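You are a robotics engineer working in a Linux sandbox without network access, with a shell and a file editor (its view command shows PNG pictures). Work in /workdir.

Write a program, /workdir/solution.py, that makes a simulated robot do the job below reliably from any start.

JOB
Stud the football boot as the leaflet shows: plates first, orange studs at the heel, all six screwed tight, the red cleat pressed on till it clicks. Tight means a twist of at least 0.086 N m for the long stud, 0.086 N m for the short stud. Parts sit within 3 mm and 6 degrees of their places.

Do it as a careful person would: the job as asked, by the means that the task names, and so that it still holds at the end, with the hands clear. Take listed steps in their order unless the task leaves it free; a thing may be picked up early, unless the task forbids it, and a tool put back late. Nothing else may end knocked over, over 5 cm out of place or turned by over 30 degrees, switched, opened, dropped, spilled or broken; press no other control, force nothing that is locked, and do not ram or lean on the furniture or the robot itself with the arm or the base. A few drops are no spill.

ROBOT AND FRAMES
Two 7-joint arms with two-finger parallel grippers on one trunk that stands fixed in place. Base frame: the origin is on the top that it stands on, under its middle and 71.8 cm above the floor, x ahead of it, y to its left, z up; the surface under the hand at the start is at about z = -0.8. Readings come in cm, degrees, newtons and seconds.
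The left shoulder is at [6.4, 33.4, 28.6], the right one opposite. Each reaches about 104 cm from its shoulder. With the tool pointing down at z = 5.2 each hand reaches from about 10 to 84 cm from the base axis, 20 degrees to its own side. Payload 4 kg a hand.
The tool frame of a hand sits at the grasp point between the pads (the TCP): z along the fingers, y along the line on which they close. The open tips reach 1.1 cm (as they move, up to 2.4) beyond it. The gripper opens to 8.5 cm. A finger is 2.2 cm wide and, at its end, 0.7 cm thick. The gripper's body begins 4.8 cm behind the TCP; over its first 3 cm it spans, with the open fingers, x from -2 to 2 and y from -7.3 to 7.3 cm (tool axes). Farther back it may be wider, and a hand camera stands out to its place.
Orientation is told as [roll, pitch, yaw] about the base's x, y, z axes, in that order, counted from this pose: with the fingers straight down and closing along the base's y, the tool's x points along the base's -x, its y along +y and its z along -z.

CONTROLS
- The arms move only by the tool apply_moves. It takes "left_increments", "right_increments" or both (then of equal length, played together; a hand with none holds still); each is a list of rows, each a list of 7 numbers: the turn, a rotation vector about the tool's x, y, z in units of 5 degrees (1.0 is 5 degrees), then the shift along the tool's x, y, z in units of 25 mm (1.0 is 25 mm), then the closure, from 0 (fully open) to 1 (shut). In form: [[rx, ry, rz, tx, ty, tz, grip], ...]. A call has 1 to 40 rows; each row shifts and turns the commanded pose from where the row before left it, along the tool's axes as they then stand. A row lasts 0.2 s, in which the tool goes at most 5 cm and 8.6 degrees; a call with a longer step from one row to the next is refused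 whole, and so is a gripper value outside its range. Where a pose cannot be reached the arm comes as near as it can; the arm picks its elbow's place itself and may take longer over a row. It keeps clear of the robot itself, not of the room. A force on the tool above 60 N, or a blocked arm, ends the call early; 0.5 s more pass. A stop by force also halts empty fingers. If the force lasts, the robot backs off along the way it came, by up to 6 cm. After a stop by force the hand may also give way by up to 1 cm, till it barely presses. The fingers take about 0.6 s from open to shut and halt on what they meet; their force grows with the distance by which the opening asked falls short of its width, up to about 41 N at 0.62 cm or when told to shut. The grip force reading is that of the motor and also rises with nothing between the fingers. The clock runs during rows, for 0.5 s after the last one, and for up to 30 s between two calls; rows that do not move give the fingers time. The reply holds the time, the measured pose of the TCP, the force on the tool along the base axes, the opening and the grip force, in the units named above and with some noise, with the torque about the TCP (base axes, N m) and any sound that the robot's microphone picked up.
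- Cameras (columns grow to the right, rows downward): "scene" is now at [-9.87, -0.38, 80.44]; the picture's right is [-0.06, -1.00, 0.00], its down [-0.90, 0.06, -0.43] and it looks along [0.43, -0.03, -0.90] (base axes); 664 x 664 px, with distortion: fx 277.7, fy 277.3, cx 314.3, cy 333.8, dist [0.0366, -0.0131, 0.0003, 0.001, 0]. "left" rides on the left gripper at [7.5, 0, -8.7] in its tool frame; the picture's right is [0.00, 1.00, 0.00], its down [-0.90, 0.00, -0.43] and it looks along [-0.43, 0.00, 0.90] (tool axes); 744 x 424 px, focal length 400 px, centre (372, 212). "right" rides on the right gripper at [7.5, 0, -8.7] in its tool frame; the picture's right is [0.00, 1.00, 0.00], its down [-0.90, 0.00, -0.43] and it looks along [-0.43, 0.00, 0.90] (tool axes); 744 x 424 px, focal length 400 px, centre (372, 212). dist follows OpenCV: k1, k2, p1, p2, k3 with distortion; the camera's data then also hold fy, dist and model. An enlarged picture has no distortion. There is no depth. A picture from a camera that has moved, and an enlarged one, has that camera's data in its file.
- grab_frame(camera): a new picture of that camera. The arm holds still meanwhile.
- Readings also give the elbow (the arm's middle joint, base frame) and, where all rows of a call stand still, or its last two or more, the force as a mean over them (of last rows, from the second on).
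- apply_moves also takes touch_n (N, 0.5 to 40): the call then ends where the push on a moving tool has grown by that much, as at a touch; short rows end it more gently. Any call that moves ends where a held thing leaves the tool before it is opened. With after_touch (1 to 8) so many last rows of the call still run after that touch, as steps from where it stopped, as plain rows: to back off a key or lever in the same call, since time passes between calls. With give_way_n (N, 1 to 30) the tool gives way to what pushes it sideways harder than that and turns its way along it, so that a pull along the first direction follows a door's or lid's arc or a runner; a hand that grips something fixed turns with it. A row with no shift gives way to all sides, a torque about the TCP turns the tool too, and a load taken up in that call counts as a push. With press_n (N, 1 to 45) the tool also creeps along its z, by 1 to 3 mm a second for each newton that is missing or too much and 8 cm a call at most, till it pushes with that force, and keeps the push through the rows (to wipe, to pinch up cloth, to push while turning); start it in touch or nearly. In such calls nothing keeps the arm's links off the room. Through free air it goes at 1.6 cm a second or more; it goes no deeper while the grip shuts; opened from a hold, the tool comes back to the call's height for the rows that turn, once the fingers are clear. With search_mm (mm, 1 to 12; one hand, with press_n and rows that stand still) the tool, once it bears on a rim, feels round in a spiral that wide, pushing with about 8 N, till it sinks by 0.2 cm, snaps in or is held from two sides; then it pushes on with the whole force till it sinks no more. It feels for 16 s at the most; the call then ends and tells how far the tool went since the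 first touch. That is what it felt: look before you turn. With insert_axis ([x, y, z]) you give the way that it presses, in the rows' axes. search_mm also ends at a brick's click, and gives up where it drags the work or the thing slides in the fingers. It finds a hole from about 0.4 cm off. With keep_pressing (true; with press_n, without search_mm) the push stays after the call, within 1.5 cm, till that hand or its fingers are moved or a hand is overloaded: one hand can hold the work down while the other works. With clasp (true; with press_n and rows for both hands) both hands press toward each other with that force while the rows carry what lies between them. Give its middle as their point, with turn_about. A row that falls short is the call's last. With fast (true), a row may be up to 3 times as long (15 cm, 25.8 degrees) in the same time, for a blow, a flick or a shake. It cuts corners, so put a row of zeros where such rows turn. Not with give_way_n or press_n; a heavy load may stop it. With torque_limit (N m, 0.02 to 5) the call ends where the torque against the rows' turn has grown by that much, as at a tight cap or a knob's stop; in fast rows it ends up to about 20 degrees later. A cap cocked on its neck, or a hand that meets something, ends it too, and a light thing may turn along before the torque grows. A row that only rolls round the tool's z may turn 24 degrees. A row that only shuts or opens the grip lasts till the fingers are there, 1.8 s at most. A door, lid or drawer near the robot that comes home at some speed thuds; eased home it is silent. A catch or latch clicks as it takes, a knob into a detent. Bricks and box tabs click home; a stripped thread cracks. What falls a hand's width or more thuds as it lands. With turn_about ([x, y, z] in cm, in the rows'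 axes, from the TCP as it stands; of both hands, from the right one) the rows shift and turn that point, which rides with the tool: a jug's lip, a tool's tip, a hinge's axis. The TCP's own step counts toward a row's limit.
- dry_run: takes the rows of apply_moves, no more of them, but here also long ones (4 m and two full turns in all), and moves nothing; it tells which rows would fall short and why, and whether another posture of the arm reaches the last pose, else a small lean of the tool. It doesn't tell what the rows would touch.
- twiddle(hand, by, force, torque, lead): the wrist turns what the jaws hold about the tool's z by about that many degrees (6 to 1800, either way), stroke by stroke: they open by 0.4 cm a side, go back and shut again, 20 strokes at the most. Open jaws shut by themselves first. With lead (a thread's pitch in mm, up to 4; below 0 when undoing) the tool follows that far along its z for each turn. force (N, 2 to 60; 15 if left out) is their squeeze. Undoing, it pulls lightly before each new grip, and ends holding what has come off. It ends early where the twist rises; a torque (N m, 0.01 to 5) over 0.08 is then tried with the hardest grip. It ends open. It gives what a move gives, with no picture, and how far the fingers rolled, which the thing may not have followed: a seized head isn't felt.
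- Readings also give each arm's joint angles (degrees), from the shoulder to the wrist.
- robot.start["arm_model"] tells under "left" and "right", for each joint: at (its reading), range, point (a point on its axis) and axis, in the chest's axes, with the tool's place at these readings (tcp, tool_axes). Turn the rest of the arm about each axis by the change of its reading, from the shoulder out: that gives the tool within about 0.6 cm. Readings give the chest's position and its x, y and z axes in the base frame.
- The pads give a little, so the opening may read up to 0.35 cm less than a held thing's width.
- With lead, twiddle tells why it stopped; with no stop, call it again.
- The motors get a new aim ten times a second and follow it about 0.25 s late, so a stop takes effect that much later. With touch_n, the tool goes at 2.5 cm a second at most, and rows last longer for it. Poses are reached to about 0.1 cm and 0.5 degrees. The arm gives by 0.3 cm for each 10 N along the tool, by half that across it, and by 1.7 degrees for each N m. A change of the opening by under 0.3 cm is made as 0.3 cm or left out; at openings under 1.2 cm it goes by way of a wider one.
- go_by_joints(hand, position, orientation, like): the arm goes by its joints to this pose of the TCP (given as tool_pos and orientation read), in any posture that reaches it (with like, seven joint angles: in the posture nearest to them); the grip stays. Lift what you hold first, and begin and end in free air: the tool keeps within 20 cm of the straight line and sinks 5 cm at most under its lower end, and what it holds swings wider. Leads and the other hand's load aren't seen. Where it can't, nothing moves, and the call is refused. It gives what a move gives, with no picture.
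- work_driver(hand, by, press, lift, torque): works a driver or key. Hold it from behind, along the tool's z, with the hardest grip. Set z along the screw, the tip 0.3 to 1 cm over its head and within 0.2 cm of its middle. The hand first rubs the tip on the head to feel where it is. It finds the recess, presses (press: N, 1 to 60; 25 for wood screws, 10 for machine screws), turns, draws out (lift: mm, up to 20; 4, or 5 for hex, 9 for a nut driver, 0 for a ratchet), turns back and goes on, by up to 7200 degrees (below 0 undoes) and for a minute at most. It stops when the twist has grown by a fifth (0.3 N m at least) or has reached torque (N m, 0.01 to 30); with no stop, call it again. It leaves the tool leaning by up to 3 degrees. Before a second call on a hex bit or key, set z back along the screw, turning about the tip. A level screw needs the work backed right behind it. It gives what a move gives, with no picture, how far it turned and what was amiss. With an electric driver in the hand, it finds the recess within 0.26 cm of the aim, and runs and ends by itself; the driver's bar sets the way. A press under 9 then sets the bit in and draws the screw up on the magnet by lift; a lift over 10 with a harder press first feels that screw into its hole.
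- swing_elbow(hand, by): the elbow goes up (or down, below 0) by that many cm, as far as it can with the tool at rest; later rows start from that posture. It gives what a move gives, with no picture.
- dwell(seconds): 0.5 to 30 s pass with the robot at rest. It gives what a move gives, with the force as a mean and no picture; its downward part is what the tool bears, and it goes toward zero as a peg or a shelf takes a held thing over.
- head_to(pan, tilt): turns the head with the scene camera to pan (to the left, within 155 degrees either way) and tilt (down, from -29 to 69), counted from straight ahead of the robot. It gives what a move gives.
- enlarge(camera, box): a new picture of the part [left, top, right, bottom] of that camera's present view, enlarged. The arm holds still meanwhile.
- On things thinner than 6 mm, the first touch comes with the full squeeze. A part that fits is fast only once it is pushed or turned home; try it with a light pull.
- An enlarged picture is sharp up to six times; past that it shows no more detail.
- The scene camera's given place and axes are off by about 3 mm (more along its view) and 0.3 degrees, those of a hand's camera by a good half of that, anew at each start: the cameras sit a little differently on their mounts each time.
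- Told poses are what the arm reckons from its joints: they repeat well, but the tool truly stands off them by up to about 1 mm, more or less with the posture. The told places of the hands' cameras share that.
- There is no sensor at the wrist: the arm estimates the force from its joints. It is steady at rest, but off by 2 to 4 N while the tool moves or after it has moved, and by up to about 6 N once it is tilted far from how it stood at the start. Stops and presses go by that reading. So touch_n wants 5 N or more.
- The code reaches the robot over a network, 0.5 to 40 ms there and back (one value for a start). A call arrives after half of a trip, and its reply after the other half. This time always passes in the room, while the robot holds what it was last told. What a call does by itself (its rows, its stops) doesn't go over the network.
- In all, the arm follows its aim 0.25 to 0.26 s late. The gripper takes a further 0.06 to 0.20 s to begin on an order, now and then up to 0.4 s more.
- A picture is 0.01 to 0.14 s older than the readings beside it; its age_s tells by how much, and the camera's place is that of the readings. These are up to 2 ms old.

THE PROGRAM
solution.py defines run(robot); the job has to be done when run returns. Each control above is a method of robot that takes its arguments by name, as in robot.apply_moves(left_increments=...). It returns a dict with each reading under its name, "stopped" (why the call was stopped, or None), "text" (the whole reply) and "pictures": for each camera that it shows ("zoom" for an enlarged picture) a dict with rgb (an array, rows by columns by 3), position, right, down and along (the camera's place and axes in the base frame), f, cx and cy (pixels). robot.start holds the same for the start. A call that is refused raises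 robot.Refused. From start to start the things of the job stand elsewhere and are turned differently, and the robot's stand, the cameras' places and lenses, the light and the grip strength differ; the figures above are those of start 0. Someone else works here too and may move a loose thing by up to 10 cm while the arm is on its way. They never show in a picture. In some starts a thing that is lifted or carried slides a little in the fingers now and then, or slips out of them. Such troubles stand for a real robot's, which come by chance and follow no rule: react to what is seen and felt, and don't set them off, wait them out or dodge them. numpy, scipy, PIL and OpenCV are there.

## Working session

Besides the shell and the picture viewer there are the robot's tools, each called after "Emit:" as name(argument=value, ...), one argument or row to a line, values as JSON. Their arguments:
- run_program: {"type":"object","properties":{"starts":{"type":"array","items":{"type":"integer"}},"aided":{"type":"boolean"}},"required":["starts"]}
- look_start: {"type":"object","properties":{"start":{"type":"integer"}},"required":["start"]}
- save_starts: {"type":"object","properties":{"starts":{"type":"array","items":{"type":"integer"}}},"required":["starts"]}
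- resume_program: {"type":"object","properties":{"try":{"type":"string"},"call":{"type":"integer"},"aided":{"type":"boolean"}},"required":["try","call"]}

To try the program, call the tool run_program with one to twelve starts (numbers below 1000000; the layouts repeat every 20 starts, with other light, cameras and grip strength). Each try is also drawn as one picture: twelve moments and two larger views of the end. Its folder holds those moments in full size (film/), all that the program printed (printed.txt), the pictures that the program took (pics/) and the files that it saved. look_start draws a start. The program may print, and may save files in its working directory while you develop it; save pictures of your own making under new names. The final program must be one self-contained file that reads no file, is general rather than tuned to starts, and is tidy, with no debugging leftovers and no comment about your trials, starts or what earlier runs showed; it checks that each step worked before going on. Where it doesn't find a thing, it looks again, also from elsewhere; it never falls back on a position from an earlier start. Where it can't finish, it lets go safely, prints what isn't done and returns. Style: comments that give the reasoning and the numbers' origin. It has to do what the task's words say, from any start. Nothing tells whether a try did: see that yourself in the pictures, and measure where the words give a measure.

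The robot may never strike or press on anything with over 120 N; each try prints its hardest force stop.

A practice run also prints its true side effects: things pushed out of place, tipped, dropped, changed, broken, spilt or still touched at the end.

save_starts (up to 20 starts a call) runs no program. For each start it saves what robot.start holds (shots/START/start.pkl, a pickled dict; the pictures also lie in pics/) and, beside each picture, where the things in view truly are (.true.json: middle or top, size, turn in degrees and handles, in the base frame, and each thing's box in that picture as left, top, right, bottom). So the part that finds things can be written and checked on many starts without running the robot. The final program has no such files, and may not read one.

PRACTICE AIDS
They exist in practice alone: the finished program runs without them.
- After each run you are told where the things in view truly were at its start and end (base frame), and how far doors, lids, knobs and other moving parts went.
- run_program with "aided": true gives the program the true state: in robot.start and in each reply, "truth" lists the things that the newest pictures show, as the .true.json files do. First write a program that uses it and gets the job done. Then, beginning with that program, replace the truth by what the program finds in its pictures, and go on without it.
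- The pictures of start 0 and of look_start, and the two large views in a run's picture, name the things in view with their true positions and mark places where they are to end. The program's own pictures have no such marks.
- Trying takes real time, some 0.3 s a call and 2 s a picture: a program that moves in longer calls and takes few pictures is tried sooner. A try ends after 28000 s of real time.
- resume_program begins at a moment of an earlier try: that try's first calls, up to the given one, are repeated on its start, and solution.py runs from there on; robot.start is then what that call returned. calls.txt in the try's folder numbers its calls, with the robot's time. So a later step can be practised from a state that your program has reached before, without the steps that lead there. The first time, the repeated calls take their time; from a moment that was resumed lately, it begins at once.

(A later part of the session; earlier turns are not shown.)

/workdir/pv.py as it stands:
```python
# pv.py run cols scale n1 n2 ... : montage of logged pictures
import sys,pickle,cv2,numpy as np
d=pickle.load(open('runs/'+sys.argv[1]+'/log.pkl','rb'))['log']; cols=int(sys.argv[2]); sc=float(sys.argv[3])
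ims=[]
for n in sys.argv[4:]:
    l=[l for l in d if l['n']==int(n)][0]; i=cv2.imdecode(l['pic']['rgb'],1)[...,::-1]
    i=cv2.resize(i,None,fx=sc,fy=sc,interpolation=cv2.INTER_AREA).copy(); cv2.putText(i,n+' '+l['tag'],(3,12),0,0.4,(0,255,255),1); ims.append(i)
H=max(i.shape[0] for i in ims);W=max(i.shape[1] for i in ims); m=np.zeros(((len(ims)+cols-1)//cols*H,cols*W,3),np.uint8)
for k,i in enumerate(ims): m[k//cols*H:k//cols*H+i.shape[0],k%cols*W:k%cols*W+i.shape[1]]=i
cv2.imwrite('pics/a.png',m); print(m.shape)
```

Emit:
run_program(
  starts=[0,105,111,118,119,104,106,108,112,102],
  aided=true,
)

```text
start 0: the program ran to its end; ended at 2681 s after 1584 calls; force stops 0; side effects: none; picture: runs/028_start0/film.png
truly, at the start (base frame, cm): football boot middle [24.5, 0.4, 7.2], turned -93.0 degrees; black stud plate middle [27.9, 19.7, 1.7], turned -85.0 degrees; blue stud plate middle [32.1, 28.2, 1.7], turned -85.0 degrees; green stud plate middle [22.2, 27.3, 1.7], turned -85.0 degrees; long stud middle [31.8, -38.3, 0.2], turned -147.0 degrees; long stud middle [39.3, -16.7, 1.0], turned 30.0 degrees; short stud middle [29.4, -23.5, 0.7], turned 149.0 degrees; short stud middle [38.2, -29.5, 0.7], turned -85.0 degrees; short stud middle [25.2, -18.6, 0.7], turned -85.0 degrees; short stud middle [33.1, -22.3, 0.7], turned -43.0 degrees; centre cleat middle [38.9, -25.7, 0.8], turned 40.0 degrees; football boot leaflet middle [55.2, -23.8, 12.4], turned -85.0 degrees; sticker middle [37.0, 4.0, -0.8], turned -75.0 degrees
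truly, at the end (base frame, cm): football boot middle [24.1, -1.0, 7.2], turned -93.0 degrees; black stud plate middle [24.5, 7.7, 14.7], turned -93.0 degrees; blue stud plate middle [23.8, -4.2, 14.7], turned -93.0 degrees; green stud plate middle [23.7, -9.8, 14.7], turned -91.0 degrees; long stud middle [22.6, 7.9, 15.6], turned -146.0 degrees; long stud middle [26.5, 7.7, 15.6], turned -48.0 degrees; short stud middle [26.6, -4.3, 15.3], turned 99.0 degrees; short stud middle [21.5, -9.7, 15.3], turned -121.0 degrees; short stud middle [25.7, -9.9, 15.3], turned -94.0 degrees; short stud middle [21.2, -4.0, 15.3], turned -81.0 degrees; centre cleat middle [24.2, 0.2, 15.0], turned 74.0 degrees; lamp head middle [65.0, 46.0, 33.5], turned to 0.1 degrees (shut 0.0, open 30.0); nail brush middle [36.1, 57.6, 0.9], turned -85.0 degrees; lamp switch middle [69.8, 48.6, 40.8], turned to 60.0 degrees (shut 0.0, open 60.0); sponge middle [28.3, 56.6, 0.8]; wash bowl middle [54.5, 52.9, 3.6], turned -85.0 degrees
truly, parts that move: lamp head turns from 0 (shut) to 30 (open) degrees: 0.1 at the start, 0.1 to 0.1 on the way, 0.1 at the end; lamp switch turns from 0 (shut) to 60 (open) degrees: 60 at the start, 60 to 60 on the way, 60 at the end; right desk drawer slides from 0 (shut) to 260 (open) mm: 0 at the start, 0 to 0 on the way, 0 at the end; left desk drawer slides from 0 (shut) to 260 (open) mm: 0 at the start, 0 to 0 on the way, 0 at the end
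Trouble: the red cleat is no longer where it was
Trouble: the long stud slipped out of the fingers
clock 2681.0 real 4424 cpu 126

start 105: the program ran to its end; ended at 2691 s after 1581 calls; force stops 0; side effects: none; picture: runs/028_start105/film.png
truly, at the start (base frame, cm): football boot middle [29.6, 4.4, 7.2], turned -100.0 degrees; black stud plate middle [33.7, 23.1, 1.7], turned -94.0 degrees; blue stud plate middle [39.3, 30.7, 1.7], turned -94.0 degrees; green stud plate middle [29.3, 31.5, 1.7], turned -94.0 degrees; long stud middle [28.2, -27.8, 0.9], turned 171.0 degrees; long stud middle [42.7, -19.4, -0.1], turned -93.0 degrees; short stud middle [22.7, -23.9, 0.7], turned -79.0 degrees; short stud middle [37.7, -28.8, 0.7], turned 119.0 degrees; short stud middle [24.9, -14.3, 0.7], turned -94.0 degrees; short stud middle [31.6, -26.1, 0.7], turned 93.0 degrees; centre cleat middle [40.1, -23.7, 0.7], turned -36.0 degrees; sticker middle [40.2, 6.1, -0.9], turned -85.0 degrees; stud plate board middle [34.0, 27.1, 0.1], turned -94.0 degrees; yellow toothbrush middle [57.9, 26.4, -0.1], turned 1.0 degrees; football boot leaflet middle [53.2, -21.9, 12.4], turned -94.0 degrees; right insole middle [66.7, 15.4, -0.3], turned 2.0 degrees
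truly, at the end (base frame, cm): football boot middle [29.2, 3.9, 7.2], turned -101.0 degrees; black stud plate middle [30.9, 12.6, 14.6], turned -101.0 degrees; blue stud plate middle [28.6, 0.7, 14.6], turned -101.0 degrees; green stud plate middle [27.5, -4.8, 14.6], turned -101.0 degrees; long stud middle [32.8, 12.2, 15.5], turned 129.0 degrees; long stud middle [29.0, 12.9, 15.5], turned -130.0 degrees; short stud middle [31.3, 0.2, 15.2], turned -136.0 degrees; short stud middle [29.6, -5.2, 15.2], turned 30.0 degrees; short stud middle [25.5, -4.4, 15.2], turned -76.0 degrees; short stud middle [26.0, 1.3, 15.2], turned 60.0 degrees; centre cleat middle [29.5, 5.1, 14.9], turned -137.0 degrees; sponge middle [39.9, 59.3, 0.7]; bar of soap middle [25.5, 59.1, 1.5], turned -92.0 degrees; nail brush middle [47.9, 59.2, 0.8], turned -94.0 degrees; soap dish middle [25.5, 59.1, 0.3], turned -92.0 degrees; right trainer middle [47.8, 42.5, 3.9], turned -33.0 degrees
truly, parts that move: lamp head turns from 0 (shut) to 30 (open) degrees: 0.1 at the start, 0.1 to 0.1 on the way, 0.1 at the end; left desk drawer slides from 0 (shut) to 260 (open) mm: 0 at the start, 0 to 0 on the way, 0 at the end; right desk drawer slides from 0 (shut) to 260 (open) mm: 0 at the start, 0 to 0 on the way, 0 at the end; lamp switch turns from 0 (shut) to 60 (open) degrees: 60 at the start, 60 to 60 on the way, 60 at the end
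Trouble: the long stud slipped out of the fingers
Trouble: the fingers cannot get at the long stud
Trouble: the fingers cannot get at the long stud
Trouble: the fingers cannot get at the long stud
Trouble: the fingers cannot get at the long stud
clock 2690.8 real 3951 cpu 135

start 111: the program ran to its end; ended at 2421 s after 1426 calls; force stops 0; side effects: none; picture: runs/028_start111/film.png
truly, at the start (base frame, cm): football boot middle [26.0, 7.2, 7.5], turned -97.0 degrees; black stud plate middle [29.4, 26.5, 1.9], turned -92.0 degrees; blue stud plate middle [34.6, 34.4, 1.9], turned -92.0 degrees; green stud plate middle [24.6, 34.6, 1.9], turned -92.0 degrees; long stud middle [19.4, -30.8, 0.2], turned -74.0 degrees; long stud middle [39.9, -10.5, 0.2], turned -88.0 degrees; short stud middle [22.2, -17.3, 0.9], turned -92.0 degrees; short stud middle [36.5, -22.6, 0.9], turned -48.0 degrees; short stud middle [21.4, -13.8, 0.9], turned 16.0 degrees; short stud middle [28.4, -20.6, 0.9], turned 168.0 degrees; centre cleat middle [33.1, -16.3, 1.0], turned 87.0 degrees; football boot leaflet middle [51.2, -17.2, 12.6], turned -93.0 degrees; boot stud board middle [28.2, -17.5, -0.2], turned -92.0 degrees; sticker middle [36.6, 9.8, -0.6], turned -82.0 degrees
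truly, at the end (base frame, cm): football boot middle [25.6, 5.5, 7.5], turned -98.0 degrees; black stud plate middle [26.9, 14.1, 14.9], turned -98.0 degrees; blue stud plate middle [25.1, 2.3, 14.9], turned -98.0 degrees; green stud plate middle [24.4, -3.3, 14.9], turned -98.0 degrees; long stud middle [28.8, 14.0, 15.8], turned -37.0 degrees; long stud middle [24.9, 14.5, 15.8], turned -50.0 degrees; short stud middle [27.9, 2.0, 15.5], turned -6.0 degrees; short stud middle [26.5, -3.5, 15.5], turned -148.0 degrees; short stud middle [22.3, -2.9, 15.5], turned -19.0 degrees; short stud middle [22.5, 2.7, 15.5], turned 111.0 degrees; centre cleat middle [25.8, 6.7, 15.2], turned 51.0 degrees; lamp head middle [69.2, 48.4, 33.7], turned to 0.1 degrees (shut 0.0, open 30.0); nail brush middle [41.8, 63.2, 1.1], turned -92.0 degrees; sponge middle [33.8, 62.9, 1.0]; bar of soap middle [21.6, 61.3, 1.8], turned -91.0 degrees; right trainer middle [42.6, 46.6, 4.2], turned -31.0 degrees
truly, parts that move: lamp head turns from 0 (shut) to 30 (open) degrees: 0.1 at the start, 0.1 to 0.1 on the way, 0.1 at the end; left desk drawer slides from 0 (shut) to 260 (open) mm: 0 at the start, 0 to 0 on the way, 0 at the end; right desk drawer slides from 0 (shut) to 260 (open) mm: 0 at the start, 0 to 0 on the way, 0 at the end; lamp switch turns from 0 (shut) to 60 (open) degrees: 60 at the start, 60 to 60 on the way, 60 at the end
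Trouble: the fingers cannot get at the long stud
clock 2421.4 real 4045 cpu 90

start 118: the program ran to its end; ended at 184 s after 89 calls; force stops 0; side effects: none; picture: runs/028_start118/film.png
truly, at the start (base frame, cm): football boot middle [26.3, 7.1, 7.3], turned -90.0 degrees; black stud plate middle [29.4, 25.6, 1.8], turned -92.0 degrees; blue stud plate middle [34.7, 33.4, 1.8], turned -92.0 degrees; green stud plate middle [24.7, 33.7, 1.8], turned -92.0 degrees; long stud middle [23.7, -27.5, 1.0], turned 2.0 degrees; long stud middle [34.2, -12.6, 1.0], turned -92.0 degrees; short stud middle [21.9, -21.7, 0.8], turned 174.0 degrees; short stud middle [37.3, -27.8, 0.8], turned -21.0 degrees; short stud middle [22.2, -12.2, 0.8], turned -92.0 degrees; short stud middle [27.9, -14.0, 0.8], turned 153.0 degrees; centre cleat middle [38.8, -19.2, 0.5], turned 169.0 degrees; football boot leaflet middle [50.8, -18.6, 12.5], turned -92.0 degrees; boot stud board middle [28.0, -18.4, -0.4], turned -92.0 degrees; sticker middle [36.6, 8.8, -0.8], turned -82.0 degrees; stud plate board middle [29.6, 29.6, 0.2], turned -92.0 degrees
truly, at the end (base frame, cm): football boot middle [26.3, 7.1, 7.3], turned -90.0 degrees; black stud plate middle [29.4, 25.6, 1.8], turned -92.0 degrees; blue stud plate middle [34.7, 33.4, 1.8], turned -92.0 degrees; green stud plate middle [24.7, 33.7, 1.8], turned -92.0 degrees; long stud middle [23.7, -27.5, 1.0], turned 2.0 degrees; long stud middle [34.2, -12.6, 1.0], turned -92.0 degrees; short stud middle [21.9, -21.7, 0.8], turned 174.0 degrees; short stud middle [37.3, -27.8, 0.8], turned -21.0 degrees; short stud middle [22.2, -12.2, 0.8], turned -92.0 degrees; short stud middle [27.9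, -14.0, 0.8], turned 153.0 degrees; centre cleat middle [38.8, -19.2, 0.5], turned 169.0 degrees; sponge middle [34.1, 61.9, 0.8]; nail brush middle [42.1, 62.2, 0.9], turned -92.0 degrees; lamp head middle [69.4, 47.2, 33.6], turned to 0.1 degrees (shut 0.0, open 30.0); bar of soap middle [21.3, 62.8, 1.7], turned -90.0 degrees; right trainer middle [42.7, 45.5, 4.0], turned -31.0 degrees
truly, parts that move: lamp head turns from 0 (shut) to 30 (open) degrees: 0.1 at the start, 0.1 to 0.1 on the way, 0.1 at the end; lamp switch turns from 0 (shut) to 60 (open) degrees: 60 at the start, 60 to 60 on the way, 60 at the end
Trouble: the boot's posts are not to be made out
Trouble: the boot's posts are not to be made out
Trouble: the boot's posts are not to be made out
Trouble: the boot's posts are not to be made out
Not done: the green plate (the boot's posts are not to be made out).
Not done: the blue plate (the boot's posts are not to be made out).
Not done: the black plate (the boot's posts are not to be made out).
Not done: the red cleat (the boot's posts are not to be made out).
Not done: the first long stud on the black plate (the boot's posts are not to be made out).
Not done: the second long stud on the black plate (the boot's posts are not to be made out).
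Not done: the first short stud on the blue plate (the boot's posts are not to be made out).
Not done: the second short stud on the blue plate (the boot's posts are not to be made out).
Not done: the first short stud on the green plate (the boot's posts are not to be made out).
Not done: the second short stud on the green plate (the boot's posts are not to be made out).
clock 183.9 real 216 cpu 18

start 119: the program ran to its end; ended at 3945 s after 2150 calls; force stops 0; side effects: none; picture: runs/028_start119/film.png
truly, at the start (base frame, cm): football boot middle [25.3, 6.0, 7.8], turned -88.0 degrees; black stud plate middle [29.1, 25.1, 2.3], turned -94.0 degrees; blue stud plate middle [34.6, 32.8, 2.3], turned -94.0 degrees; green stud plate middle [24.6, 33.4, 2.3], turned -94.0 degrees; long stud middle [21.2, -28.6, 0.5], turned 16.0 degrees; long stud middle [39.8, -10.5, 0.5], turned 99.0 degrees; short stud middle [22.8, -23.5, 1.3], turned 121.0 degrees; short stud middle [36.8, -30.0, 0.5], turned 66.0 degrees; short stud middle [26.6, -12.0, 1.3], turned -9.0 degrees; short stud middle [31.4, -22.1, 1.3], turned 51.0 degrees; centre cleat middle [41.0, -16.0, 0.7], turned -96.0 degrees; football boot leaflet middle [51.5, -17.4, 13.0], turned -90.0 degrees; sticker middle [36.4, 9.5, -0.3], turned -80.0 degrees; boot stud board middle [28.7, -18.0, 0.1], turned -90.0 degrees; right insole middle [62.1, 20.7, 0.3], turned 6.0 degrees; left insole middle [61.7, 21.7, -0.1], turned 8.0 degrees
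truly, at the end (base frame, cm): football boot middle [25.3, 2.6, 7.8], turned -90.0 degrees; black stud plate middle [25.3, 11.3, 15.3], turned -90.0 degrees; blue stud plate middle [25.3, -0.7, 15.3], turned -90.0 degrees; green stud plate middle [25.4, -6.2, 15.3], turned -88.0 degrees; long stud middle [23.4, 11.4, 16.1], turned 128.0 degrees; long stud middle [27.3, 11.4, 16.1], turned 88.0 degrees; short stud middle [23.2, -6.2, 15.9], turned 54.0 degrees; short stud middle [27.4, -6.2, 15.9], turned 82.0 degrees; short stud middle [28.0, -0.6, 15.9], turned -5.0 degrees; short stud middle [22.6, -0.6, 15.9], turned 12.0 degrees; centre cleat middle [35.8, -17.9, 1.6], turned -8.0 degrees; lamp head middle [68.0, 49.0, 34.1], turned to 0.1 degrees (shut 0.0, open 30.0); nail brush middle [40.2, 63.0, 1.4], turned -90.0 degrees; sponge middle [31.9, 62.5, 1.3]; bar of soap middle [21.1, 61.7, 2.1], turned -96.0 degrees; lamp switch middle [73.0, 51.1, 41.4], turned to 60.0 degrees (shut 0.0, open 60.0)
truly, parts that move: lamp head turns from 0 (shut) to 30 (open) degrees: 0.1 at the start, 0.1 to 0.1 on the way, 0.1 at the end; lamp switch turns from 0 (shut) to 60 (open) degrees: 60 at the start, 60 to 60 on the way, 60 at the end; right desk drawer slides from 0 (shut) to 260 (open) mm: 0 at the start, 0 to 0 on the way, 0 at the end; left desk drawer slides from 0 (shut) to 260 (open) mm: 0 at the start, 0 to 0 on the way, 0 at the end
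Trouble: the fingers cannot get at the red cleat
Trouble: the fingers cannot get at the red cleat
Trouble: the fingers cannot get at the red cleat
Trouble: the fingers cannot get at the red cleat
Trouble: the fingers cannot get at the red cleat
Trouble: the fingers cannot get at the red cleat
Trouble: the fingers cannot get at the red cleat
Trouble: the fingers cannot get at the red cleat
Trouble: the fingers met something beside the long stud
Trouble: the fingers met something beside the long stud
Trouble: the fingers cannot get at the long stud
Trouble: the fingers cannot get at the long stud
Trouble: the long stud does not stay upright
Not done: the red cleat (the fingers cannot get at the red cleat).
clock 3945.0 real 5853 cpu 492

start 104: the program ran to its end; ended at 2529 s after 1502 calls; force stops 0; side effects: none; picture: runs/028_start104/film.png
truly, at the start (base frame, cm): football boot middle [27.2, 3.9, 7.2], turned -96.0 degrees; black stud plate middle [34.1, 21.8, 1.7], turned -96.0 degrees; blue stud plate middle [40.0, 29.2, 1.7], turned -96.0 degrees; green stud plate middle [30.0, 30.3, 1.7], turned -96.0 degrees; long stud middle [25.9, -32.2, 0.2], turned 112.0 degrees; long stud middle [36.4, -15.8, 1.0], turned -13.0 degrees; short stud middle [21.9, -19.6, 0.7], turned -96.0 degrees; short stud middle [38.4, -26.1, 0.0], turned -87.0 degrees; short stud middle [22.5, -13.6, 0.7], turned -96.0 degrees; short stud middle [27.9, -20.2, 0.7], turned -96.0 degrees; centre cleat middle [37.4, -20.5, 0.8], turned 160.0 degrees; football boot leaflet middle [50.2, -23.3, 12.4], turned -96.0 degrees; sticker middle [38.5, 6.3, -0.8], turned -87.0 degrees; stud plate board middle [34.6, 25.8, 0.2], turned -96.0 degrees; boot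 stud board middle [27.9, -20.2, -0.4], turned -96.0 degrees
truly, at the end (base frame, cm): football boot middle [26.2, 1.1, 7.2], turned -96.0 degrees; black stud plate middle [27.0, 9.8, 14.7], turned -96.0 degrees; blue stud plate middle [25.8, -2.1, 14.7], turned -96.0 degrees; green stud plate middle [25.4, -7.6, 14.7], turned -94.0 degrees; long stud middle [29.0, 9.7, 15.6], turned 86.0 degrees; long stud middle [25.1, 10.1, 15.6], turned -78.0 degrees; short stud middle [28.5, -2.3, 15.3], turned -134.0 degrees; short stud middle [27.4, -7.8, 15.3], turned 36.0 degrees; short stud middle [23.2, -7.4, 15.3], turned -56.0 degrees; short stud middle [23.2, -1.8, 15.3], turned -172.0 degrees; centre cleat middle [26.3, 2.3, 15.0], turned 21.0 degrees; bar of soap middle [27.8, 60.2, 1.6], turned -92.0 degrees; sponge middle [40.0, 59.4, 0.8]; nail brush middle [48.0, 59.1, 0.9], turned -96.0 degrees; soap dish middle [27.8, 60.2, 0.4], turned -92.0 degrees; black tin lid middle [25.8, 44.8, 0.8], turned -109.0 degrees
truly, parts that move: right desk drawer slides from 0 (shut) to 260 (open) mm: 0 at the start, 0 to 0 on the way, 0 at the end; lamp head turns from 0 (shut) to 30 (open) degrees: 0.1 at the start, 0.1 to 0.1 on the way, 0.1 at the end; left desk drawer slides from 0 (shut) to 260 (open) mm: 0 at the start, 0 to 0 on the way, 0 at the end; lamp switch turns from 0 (shut) to 60 (open) degrees: 60 at the start, 60 to 60 on the way, 60 at the end
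Trouble: the short stud did not go on
Trouble: the short stud did not go on
clock 2528.5 real 4142 cpu 90

start 106: the program ran to its end; ended at 2368 s after 1383 calls; force stops 0; side effects: none; picture: runs/028_start106/film.png
truly, at the start (base frame, cm): football boot middle [26.5, 1.2, 7.2], turned -85.0 degrees; black stud plate middle [27.0, 20.0, 1.7], turned -79.0 degrees; blue stud plate middle [30.4, 28.7, 1.7], turned -79.0 degrees; green stud plate middle [20.6, 26.9, 1.7], turned -79.0 degrees; long stud middle [31.1, -38.5, 0.1], turned 141.0 degrees; long stud middle [43.1, -18.0, -0.1], turned 85.0 degrees; short stud middle [25.5, -23.2, 0.7], turned -83.0 degrees; short stud middle [37.0, -26.0, 0.7], turned 43.0 degrees; short stud middle [29.4, -18.8, 0.7], turned -7.0 degrees; short stud middle [32.1, -24.6, 0.7], turned 77.0 degrees; centre cleat middle [37.4, -21.8, 0.7], turned -83.0 degrees; football boot leaflet middle [54.5, -20.0, 12.4], turned -82.0 degrees; sticker middle [36.0, 5.7, -0.9], turned -74.0 degrees
truly, at the end (base frame, cm): football boot middle [26.3, 0.0, 7.2], turned -86.0 degrees; black stud plate middle [25.7, 8.7, 14.6], turned -86.0 degrees; blue stud plate middle [26.6, -3.2, 14.6], turned -86.0 degrees; green stud plate middle [27.0, -8.8, 14.6], turned -86.0 degrees; long stud middle [27.6, 8.9, 15.5], turned 141.0 degrees; long stud middle [23.7, 8.6, 15.5], turned 62.0 degrees; short stud middle [29.0, -8.7, 15.2], turned -121.0 degrees; short stud middle [24.8, -9.0, 15.2], turned -9.0 degrees; short stud middle [29.2, -3.0, 15.2], turned 18.0 degrees; short stud middle [23.8, -3.4, 15.2], turned 64.0 degrees; centre cleat middle [26.2, 1.2, 14.9], turned -156.0 degrees; lamp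 head middle [62.8, 48.5, 33.5], turned to 0.1 degrees (shut 0.0, open 30.0); lamp switch middle [67.6, 51.2, 40.8], turned to 60.0 degrees (shut 0.0, open 60.0); nail brush middle [33.6, 59.3, 0.8], turned -83.0 degrees; wash bowl middle [52.1, 55.1, 3.6], turned -83.0 degrees; sponge middle [23.8, 57.9, 0.7]
truly, parts that move: lamp head turns from 0 (shut) to 30 (open) degrees: 0.1 at the start, 0.1 to 0.1 on the way, 0.1 at the end; lamp switch turns from 0 (shut) to 60 (open) degrees: 60 at the start, 60 to 60 on the way, 60 at the end; right desk drawer slides from 0 (shut) to 260 (open) mm: 0 at the start, 0 to 0 on the way, 0 at the end; left desk drawer slides from 0 (shut) to 260 (open) mm: 0 at the start, 0 to 0 on the way, 0 at the end
Trouble: the long stud is no longer where it was
clock 2367.6 real 3882 cpu 83

start 108: the program ran to its end; ended at 3227 s after 1799 calls; force stops 0; side effects: none; picture: runs/028_start108/film.png
truly, at the start (base frame, cm): football boot middle [24.3, 8.0, 7.9], turned -84.0 degrees; black stud plate middle [28.4, 27.1, 2.3], turned -87.0 degrees; blue stud plate middle [32.9, 35.4, 2.3], turned -87.0 degrees; green stud plate middle [22.9, 34.8, 2.3], turned -87.0 degrees; long stud middle [23.7, -33.9, 0.8], turned -159.0 degrees; long stud middle [34.6, -10.0, 1.6], turned -87.0 degrees; short stud middle [23.0, -16.6, 1.3], turned -87.0 degrees; short stud middle [38.0, -26.6, 0.6], turned 37.0 degrees; short stud middle [24.1, -11.4, 1.3], turned 50.0 degrees; short stud middle [29.9, -19.4, 1.3], turned -82.0 degrees; centre cleat middle [34.9, -15.9, 1.4], turned -87.0 degrees; sticker middle [35.1, 11.6, -0.2], turned -77.0 degrees; football boot leaflet middle [50.7, -14.9, 13.0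], turned -87.0 degrees; stud plate board middle [28.1, 31.1, 0.8], turned -87.0 degrees; boot stud board middle [28.9, -16.3, 0.2], turned -87.0 degrees; right insole middle [60.1, 24.2, 0.4], turned 10.0 degrees
truly, at the end (base frame, cm): football boot middle [24.2, 6.8, 7.9], turned -85.0 degrees; black stud plate middle [23.4, 15.5, 15.3], turned -85.0 degrees; blue stud plate middle [24.4, 3.6, 15.3], turned -85.0 degrees; green stud plate middle [24.9, -2.1, 15.3], turned -85.0 degrees; long stud middle [21.5, 15.4, 16.2], turned 69.0 degrees; long stud middle [25.4, 15.7, 16.2], turned -161.0 degrees; short stud middle [27.2, 3.8, 15.9], turned -116.0 degrees; short stud middle [27.0, -1.8, 15.9], turned -137.0 degrees; short stud middle [22.8, -2.1, 15.9], turned 175.0 degrees; short stud middle [21.8, 3.4, 15.9], turned -114.0 degrees; centre cleat middle [24.1, 8.0, 15.6], turned -58.0 degrees; lamp head middle [64.3, 52.7, 34.1], turned to 0.1 degrees (shut 0.0, open 30.0); lamp switch middle [69.3, 55.2, 41.5], turned to 60.0 degrees (shut 0.0, open 60.0); nail brush middle [35.8, 65.2, 1.5], turned -87.0 degrees; sponge middle [27.9, 64.3, 1.4]; right trainer middle [37.9, 48.7, 4.6], turned -26.0 degrees
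truly, parts that move: lamp head turns from 0 (shut) to 30 (open) degrees: 0.1 at the start, 0.1 to 0.1 on the way, 0.1 at the end; lamp switch turns from 0 (shut) to 60 (open) degrees: 60 at the start, 60 to 60 on the way, 60 at the end; right desk drawer slides from 0 (shut) to 260 (open) mm: 0 at the start, 0 to 0 on the way, 0 at the end; left desk drawer slides from 0 (shut) to 260 (open) mm: 0 at the start, 0 to 0 on the way, 0 at the end
Trouble: the fingers cannot get at the red cleat
Trouble: the fingers cannot get at the red cleat
Trouble: the fingers cannot get at the red cleat
Trouble: the fingers cannot get at the red cleat
Trouble: the fingers cannot get at the red cleat
Trouble: the fingers cannot get at the red cleat
Trouble: the long stud is no longer where it was
Trouble: the fingers cannot get at the short stud
Trouble: the fingers met something beside the short stud
clock 3227.5 real 4782 cpu 249

start 112: the program ran to its end; ended at 2670 s after 1574 calls; force stops 0; side effects: none; picture: runs/028_start112/film.png
truly, at the start (base frame, cm): football boot middle [29.4, 0.2, 7.6], turned -97.0 degrees; black stud plate middle [33.8, 19.3, 2.1], turned -96.0 degrees; blue stud plate middle [39.7, 26.7, 2.1], turned -96.0 degrees; green stud plate middle [29.7, 27.8, 2.1], turned -96.0 degrees; long stud middle [26.5, -31.4, 1.4], turned 104.0 degrees; long stud middle [35.8, -21.3, 1.4], turned -119.0 degrees; short stud middle [26.2, -23.3, 1.1], turned -100.0 degrees; short stud middle [39.3, -35.3, 0.4], turned -101.0 degrees; short stud middle [23.7, -17.8, 1.1], turned -96.0 degrees; short stud middle [31.3, -25.0, 1.1], turned -177.0 degrees; centre cleat middle [34.4, -30.4, 1.2], turned 103.0 degrees; football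 boot leaflet middle [51.7, -26.4, 12.8], turned -96.0 degrees; sticker middle [39.7, 2.1, -0.4], turned -87.0 degrees; yellow toothbrush middle [55.4, 20.7, 0.3], turned -14.0 degrees; boot stud board middle [29.0, -24.4, 0.0], turned -96.0 degrees; right insole middle [66.5, 10.4, 0.2], turned 0.0 degrees
truly, at the end (base frame, cm): football boot middle [29.0, -2.1, 7.6], turned -99.0 degrees; black stud plate middle [30.5, 6.4, 15.1], turned -99.0 degrees; blue stud plate middle [28.5, -5.4, 15.1], turned -99.0 degrees; green stud plate middle [27.6, -10.9, 15.1], turned -99.0 degrees; long stud middle [32.4, 6.2, 15.9], turned 92.0 degrees; long stud middle [28.5, 6.9, 15.9], turned -172.0 degrees; short stud middle [31.1, -5.7, 15.7], turned -153.0 degrees; short stud middle [29.6, -11.2, 15.7], turned -23.0 degrees; short stud middle [25.5, -10.5, 15.7], turned -105.0 degrees; short stud middle [25.8, -4.8, 15.7], turned 141.0 degrees; centre cleat middle [29.2, -1.0, 15.4], turned 64.0 degrees; bar of soap middle [28.5, 56.7, 2.0], turned -91.0 degrees; sponge middle [41.3, 55.2, 1.2]; soap dish middle [28.5, 56.7, 0.8], turned -91.0 degrees; nail brush middle [48.8, 55.1, 1.3], turned -97.0 degrees; black tin lid middle [29.0, 39.5, 1.2], turned -112.0 degrees
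truly, parts that move: lamp head turns from 0 (shut) to 30 (open) degrees: 0.1 at the start, 0.1 to 0.1 on the way, 0.1 at the end; left desk drawer slides from 0 (shut) to 260 (open) mm: 0 at the start, 0 to 0 on the way, 0 at the end; right desk drawer slides from 0 (shut) to 260 (open) mm: 0 at the start, 0 to 0 on the way, 0 at the end; lamp switch turns from 0 (shut) to 60 (open) degrees: 60 at the start, 60 to 60 on the way, 60 at the end
Trouble: the boot's posts are not to be made out
Trouble: the boot's posts are not to be made out
Trouble: the boot's posts are not to be made out
Trouble: the short stud did not go on
clock 2670.4 real 4486 cpu 105

start 102: the program ran to its end; ended at 2362 s after 1410 calls; force stops 0; side effects: none; picture: runs/028_start102/film.png
truly, at the start (base frame, cm): football boot middle [27.5, 6.1, 7.6], turned -103.0 degrees; black stud plate middle [33.0, 24.8, 2.1], turned -97.0 degrees; blue stud plate middle [39.0, 32.1, 2.1], turned -97.0 degrees; green stud plate middle [29.0, 33.3, 2.1], turned -97.0 degrees; long stud middle [19.0, -30.8, 0.5], turned -142.0 degrees; long stud middle [32.9, -12.9, 1.3], turned -61.0 degrees; short stud middle [22.8, -20.8, 1.1], turned -175.0 degrees; short stud middle [35.2, -28.4, 1.1], turned 54.0 degrees; short stud middle [24.0, -16.3, 1.1], turned -22.0 degrees; short stud middle [29.9, -20.0, 1.1], turned 40.0 degrees; centre cleat middle [33.6, -19.7, 1.1], turned -97.0 degrees; football boot leaflet middle [50.2, -21.7, 12.8], turned -99.0 degrees; right insole middle [65.6, 15.4, 0.2], turned -1.0 degrees; left insole middle [65.2, 16.4, -0.3], turned 1.0 degrees; sticker middle [38.7, 7.4, -0.5], turned -87.0 degrees; yellow toothbrush middle [56.6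, 25.6, 0.3], turned -10.0 degrees
truly, at the end (base frame, cm): football boot middle [27.3, 5.3, 7.6], turned -104.0 degrees; black stud plate middle [29.5, 13.9, 15.1], turned -104.0 degrees; blue stud plate middle [26.4, 2.3, 15.1], turned -104.0 degrees; green stud plate middle [25.1, -3.3, 15.1], turned -104.0 degrees; long stud middle [31.3, 13.3, 15.9], turned -164.0 degrees; long stud middle [27.5, 14.3, 15.9], turned -118.0 degrees; short stud middle [23.1, -2.7, 15.7], turned 112.0 degrees; short stud middle [27.1, -3.8, 15.7], turned -40.0 degrees; short stud middle [29.1, 1.5, 15.7], turned -91.0 degrees; short stud middle [23.9, 2.8, 15.7], turned -14.0 degrees; centre cleat middle [27.6, 6.4, 15.3], turned -127.0 degrees; bar of soap middle [26.6, 62.4, 2.0], turned -103.0 degrees; sponge middle [40.9, 60.6, 1.1]; nail brush middle [48.9, 60.1, 1.2], turned -97.0 degrees; soap dish middle [26.6, 62.4, 0.7], turned -103.0 degrees; black tin lid middle [27.9, 47.5, 1.2], turned -65.0 degrees
truly, parts that move: lamp head turns from 0 (shut) to 30 (open) degrees: 0.1 at the start, 0.1 to 0.1 on the way, 0.1 at the end; left desk drawer slides from 0 (shut) to 260 (open) mm: 0 at the start, 0 to 0 on the way, 0 at the end; right desk drawer slides from 0 (shut) to 260 (open) mm: 0 at the start, 0 to 0 on the way, 0 at the end; lamp switch turns from 0 (shut) to 60 (open) degrees: 60 at the start, 60 to 60 on the way, 60 at the end
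Trouble: the long stud did not go on
Trouble: the short stud did not go on
clock 2362.4 real 4003 cpu 62
```

```bash
cd /workdir; for k in 118 112; do grep -h " pin \| cal \|TROUBLE\|find 674" runs/028_start$k/notes.txt | head -24 | cut -c1-130; done; for k in 0 102 104 105 106 108 111 119; do echo $k $(grep -h " pin " runs/028_start$k/notes.txt | head -8 | awk '{print $NF}') '|' $(grep -h " pin " runs/028_start$k/notes.txt | tail -n +9| awk '{print $NF}' | sort -n | head -4) '|' $(grep -h "find 674" runs/028_start$k/notes.txt | awk '{print $NF}' | sort -n | head -3); done
```

```text
7 18s find 674 [ 25.78 8.69 14.43 270.63] 0.84
11 34s find 674 [ 26.65 8.08 14.43 268.44] 0.65
23 58s pin [ 26.77 7.99 14.11 269.31] [ 0.11 -0.09 0. 0.87] [ 0. -0.01 0. -0.07] 0.44
26 62s pin [ 26.63 7.82 14.11 268.39] [-0.14 -0.18 0. -0.92] [-0.01 0.03 -0. 0.01] 0.3
26 62s TROUBLE the boot's posts are not to be made out
30 70s find 674 [ 25.94 8.73 14.11 270.59] 0.84
34 77s find 674 [ 26.44 8.92 14.11 270.78] 0.61
46 99s pin [ 26.56 8.09 14.06 271.56] [ 0.12 -0.83 0. 0.78] [-0.01 0.01 0. -0.01] 0.4
48 103s pin [ 26.63 7.79 14.06 268.41] [ 0.06 -0.3 0. -3.15] [-0. 0.01 0. -0.02] 0.3
48 103s TROUBLE the boot's posts are not to be made out
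51 110s find 674 [ 25.96 8.73 14.06 270.59] 0.85
55 117s find 674 [ 26.45 8.98 14.06 270.87] 0.61
66 138s pin [ 26.35 9.03 14.08 271.82] [-0.1 0.04 0. 0.94] [ 0.02 -0.01 -0. -0.01] 0.25
66 138s TROUBLE the boot's posts are not to be made out
69 145s find 674 [ 25.95 8.72 14.08 270.61] 0.84
73 152s find 674 [ 26.45 8.96 14.08 270.87] 0.61
85 173s pin [ 26.57 8.09 14.09 271.48] [ 0.12 -0.87 -0. 0.61] [-0.01 -0. -0. -0.05] 0.41
87 177s pin [ 26.52 7.83 14.09 274.58] [-0.04 -0.25 0. 3.09] [-0.04 -0.01 -0. -0.03] 0.3
87 177s TROUBLE the boot's posts are not to be made out
8 17s find 674 [ 29.26 1.57 14.43 263.2 ] 0.8
12 32s find 674 [ 29.48 1.94 14.43 262.73] 0.72
24 53s pin [ 29.5 1.42 14.46 262.68] [ 0.02 -0.52 0. -0.05] [ 0.01 0. 0. -0.02] 0.4
24 53s TROUBLE the boot's posts are not to be made out
27 60s find 674 [ 29.25 1.58 14.46 263.23] 0.82
31 66s find 674 [ 29.52 1.96 14.46 262.72] 0.72
43 88s pin [ 29.49 1.42 14.5 262.67] [-0.03 -0.54 0. -0.05] [ 0.01 0. 0. -0.02] 0.4
43 88s TROUBLE the boot's posts are not to be made out
46 95s find 674 [ 29.22 1.57 14.5 263.22] 0.82
50 102s find 674 [ 29.53 1.93 14.5 262.76] 0.72
63 125s pin [ 29.5 1.4 14.48 262.74] [-0.03 -0.53 0. -0.02] [0.01 0.01 0. 0.02] 0.41
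65 129s pin [ 29.47 1.44 14.48 263.29] [-0.03 0.04 0. 0.55] [-0.04 0. 0. -0.06] 0.39
65 129s TROUBLE the boot's posts are not to be made out
68 136s find 674 [ 29.23 1.58 14.48 263.22] 0.81
72 142s find 674 [ 29.53 1.95 14.48 262.79] 0.73
83 162s pin [ 29.5 1.41 14.49 262.73] [-0.03 -0.54 0. -0.06] [0.01 0.01 0. 0.02] 0.41
85 166s pin [ 29.46 1.43 14.49 263.3 ] [-0.03 0.02 0. 0.58] [-0.03 0.01 0. -0.09] 0.43
87 170s pin [ 29.6 1.55 14.49 262.73] [ 0.14 0.12 0. -0.58] [ 0.03 -0.05 -0. -0.06] 0.48
90 175s pin [ 29.42 1.32 14.49 263.16] [-0.18 -0.23 0. 0.43] [-0.01 0.02 0. -0.07] 0.59
90 175s cal right [ 29.58 1.46 14.49 262.85 0.09 -0.14 0.42 0.01 -0.04 0.19] [0.74 0.78 0.73 0.81]
93 185s find 674 [ 29.47 1.45 14.49 263.2 ] 0.72
105 210s pin [ 29.36 1.5 14.42 263.98] [-0.11 0.04 0. 0.78] [0.02 0.03 0. 0.01] 0.49
107 214s pin [ 29.45 1.29 14.42 263.67] [ 0.09 -0.21 0. -0.31] [ 0.01 -0.03 0. -0.02] 0.46
109 218s pin [ 29.62 1.37 14.42 263.89] [0.17 0.09 0. 0.22] [-0.02 -0.01 0. -0.11] 0.48
0 0.66 0.66 0.61 0.84 0.74 0.83 0.81 0.9 | 0.64 0.67 0.67 0.7 | 0.76 0.76 0.81
102 0.56 0.59 0.59 0.79 0.82 0.77 0.81 0.91 | 0.66 0.66 0.69 0.7 | 0.73 0.76 0.8
104 0.78 0.84 0.8 0.92 0.7 0.76 0.78 0.85 | 0.19 0.69 0.69 0.7 | 0.65 0.74 0.74
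105 0.5 0.51 0.49 0.64 0.77 0.82 0.82 0.89 | 0.75 0.75 0.76 0.76 | 0.74 0.76 0.78
106 0.49 0.52 0.52 0.72 0.73 0.86 0.83 0.91 | 0.61 0.64 0.65 0.65 | 0.76 0.76 0.76
108 0.58 0.63 0.61 0.78 0.59 0.72 0.6 0.87 | 0.7 0.71 0.72 0.72 | 0.74 0.74 0.78
111 0.6 0.72 0.6 0.85 0.68 0.86 0.81 0.85 | 0.67 0.71 0.72 0.73 | 0.72 0.76 0.79
119 0.48 0.52 0.55 0.61 0.76 0.82 0.7 0.91 | 0.39 0.64 0.65 0.68 | 0.67 0.74 0.76
```

```bash
cd /workdir && grep -h " cal " runs/028_start*/notes.txt | cut -c1-130; cat t27.py; python pv.py 028_start118 3 0.55 11 23 26
```

```text
30 66s cal right [ 24.59 1.61 14.18 266.78 -0.01 -0.21 0.15 -0.01 -0.01 0.37] [0.77 0.79 0.73 0.83]
52 113s cal left [ 24.61 1.62 14.09 266.81 -0.13 0. 0.06 -0.3 -0.05 0.1 ] [0.67 0.71 0.76 0.77]
31 69s cal right [ 27.76 7.32 14.39 256.47 -0.02 -0.11 0.21 0.14 -0.1 0.24] [0.83 0.82 0.77 0.88]
52 114s cal left [ 27.74 7.29 14.41 256.39 -0.1 -0.02 0.08 -0.14 -0.1 0.18] [0.67 0.77 0.79 0.79]
33 74s cal right [ 27.32 5. 14. 263.25 -0.08 -0.12 0.03 -0.09 -0.03 0.12] [0.84 0.71 0.77 0.85]
56 122s cal left [ 27.47 5.06 14.1 263.31 0.02 -0.05 0.11 -0.05 -0.04 0.27] [0.72 0.76 0.8 0.8 ]
32 72s cal right [ 29.79 5.64 14. 260.33 0.13 -0.07 0.39 0.16 0.01 0.05] [0.78 0.85 0.76 0.86]
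55 120s cal left [ 29.79 5.6 14.01 260.26 -0.04 -0. 0.03 0.03 0.23 -0.01] [0.7 0.75 0.8 0.8 ]
33 73s cal right [ 26.43 2.42 13.96 275.28 -0.11 -0.12 0.27 0.03 0.01 0.14] [0.67 0.73 0.71 0.78]
56 122s cal left [ 26.41 2.44 14.05 275.27 -0.23 0.05 -0.08 0.16 -0.1 0.16] [0.73 0.8 0.83 0.79]
30 69s cal right [ 24.18 9.23 14.66 275.93 -0.12 -0.26 0.12 0.15 0. -0.07] [0.79 0.79 0.73 0.83]
51 115s cal left [ 24.2 9.24 14.76 275.24 -0.04 -0.02 0.17 -0.07 -0.04 0.5 ] [0.73 0.73 0.81 0.8 ]
31 69s cal right [ 26.17 8.36 14.27 262.85 -0.07 -0.22 0.17 -0.12 -0.13 0.17] [0.82 0.85 0.77 0.85]
53 116s cal left [ 26.13 8.35 14.24 262.85 0.06 -0.06 -0.03 -0.18 -0.13 0.19] [0.63 0.7 0.73 0.67]
90 175s cal right [ 29.58 1.46 14.49 262.85 0.09 -0.14 0.42 0.01 -0.04 0.19] [0.74 0.78 0.73 0.81]
112 223s cal left [ 29.54 1.46 14.42 263.1 -0.12 -0.03 0.43 0.1 -0.13 0.31] [0.7 0.83 0.82 0.79]
31 69s cal right [ 25.32 7.09 14.62 271.5 0.06 -0.02 0.41 0.05 0.08 -0.07] [0.83 0.83 0.76 0.87]
52 114s cal left [ 25.33 7.05 14.68 270.96 -0.04 0.04 0.08 0.02 -0.19 0.38] [0.8 0.79 0.76 0.77]
exec(open('near.py').read())
note=lambda *a:None
C=pickle.load(open('cal.pkl','rb'))
def mk(l,c,mount=np.zeros(6)):
    view=View(dict(l['pic'],rgb=cv2.imdecode(l['pic']['rgb'],1)),mount); r=l['read']
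    p=np.array(r[c+'_tool_pos']); R=Rotation.from_euler('xyz',r[c+'_orientation'],True).as_matrix()@FINGERS_DOWN; gap=r[c+'_finger_gap']
    view.paint(view.free,placed(finger_solids(gap),R,p-1.3*R[:,2]),0,0.1*view.scale(p)); return view
pins=Shape(Scene(None).pins(),spacing=0.08); top=Shape(SOLE.solids[:2],spacing=0.15); whole=Shape(top.solids+pins.solids,spacing=0.12)
def locate(x, view):
    R, eye = view.corrected(x[4:])
    return R.T @ turn(UP, x[3]), R.T @ (x[:3] - eye)
if __name__=='__main__':
  out={}
  for c in C:
    views=[mk(l,c['cam']) for l in c['ls']]
    marks=np.array([pin.mean(0) for pin in pins.solids]); seen=[]; boot=c['x'][:4]
    for view in views:
        x=search_edges(view,whole,grid(boot,1.5,0.15),boot[3]+np.arange(-4,5),0.15)
        x,(share,)=fit_edges([(view,whole,upright)],x,[0.3,0.3,FIXED,1],[0.2,0.15,0.1,0.08])
        seen.append(view.project(marks@turn(UP,x[3]).T+x[:3]))
    told,spread=np.r_[boot,np.zeros(6)],np.array([1,1,FIXED,3]+[0.2]*6)
    def misses(x):
        out=[view.pixels(placed([marks],*locate(x,view))[0])-pixels for view,pixels in zip(views,seen)]
        return np.r_[np.ravel(out),(x-told)/spread]
    x0=least_squares(misses,told).x
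    x1,s1=fit_edges([(v,whole,locate) for v in views],x0,spread,[0.1,0.07,0.06,0.06])
    x2,s2=fit_edges([(v,pins,locate) for v in views],x1,spread,[0.1,0.07,0.06,0.06])
    np.set_printoptions(precision=2)
    print(c['run'],c['cam'][0],c['x'][4:],x1[4:],x2[4:],s1.min().round(2),s2)
    out[c['run'],c['cam']]=x1,x2
  pickle.dump(out,open('cal2.pkl','wb'))
(233, 1227, 3)
```

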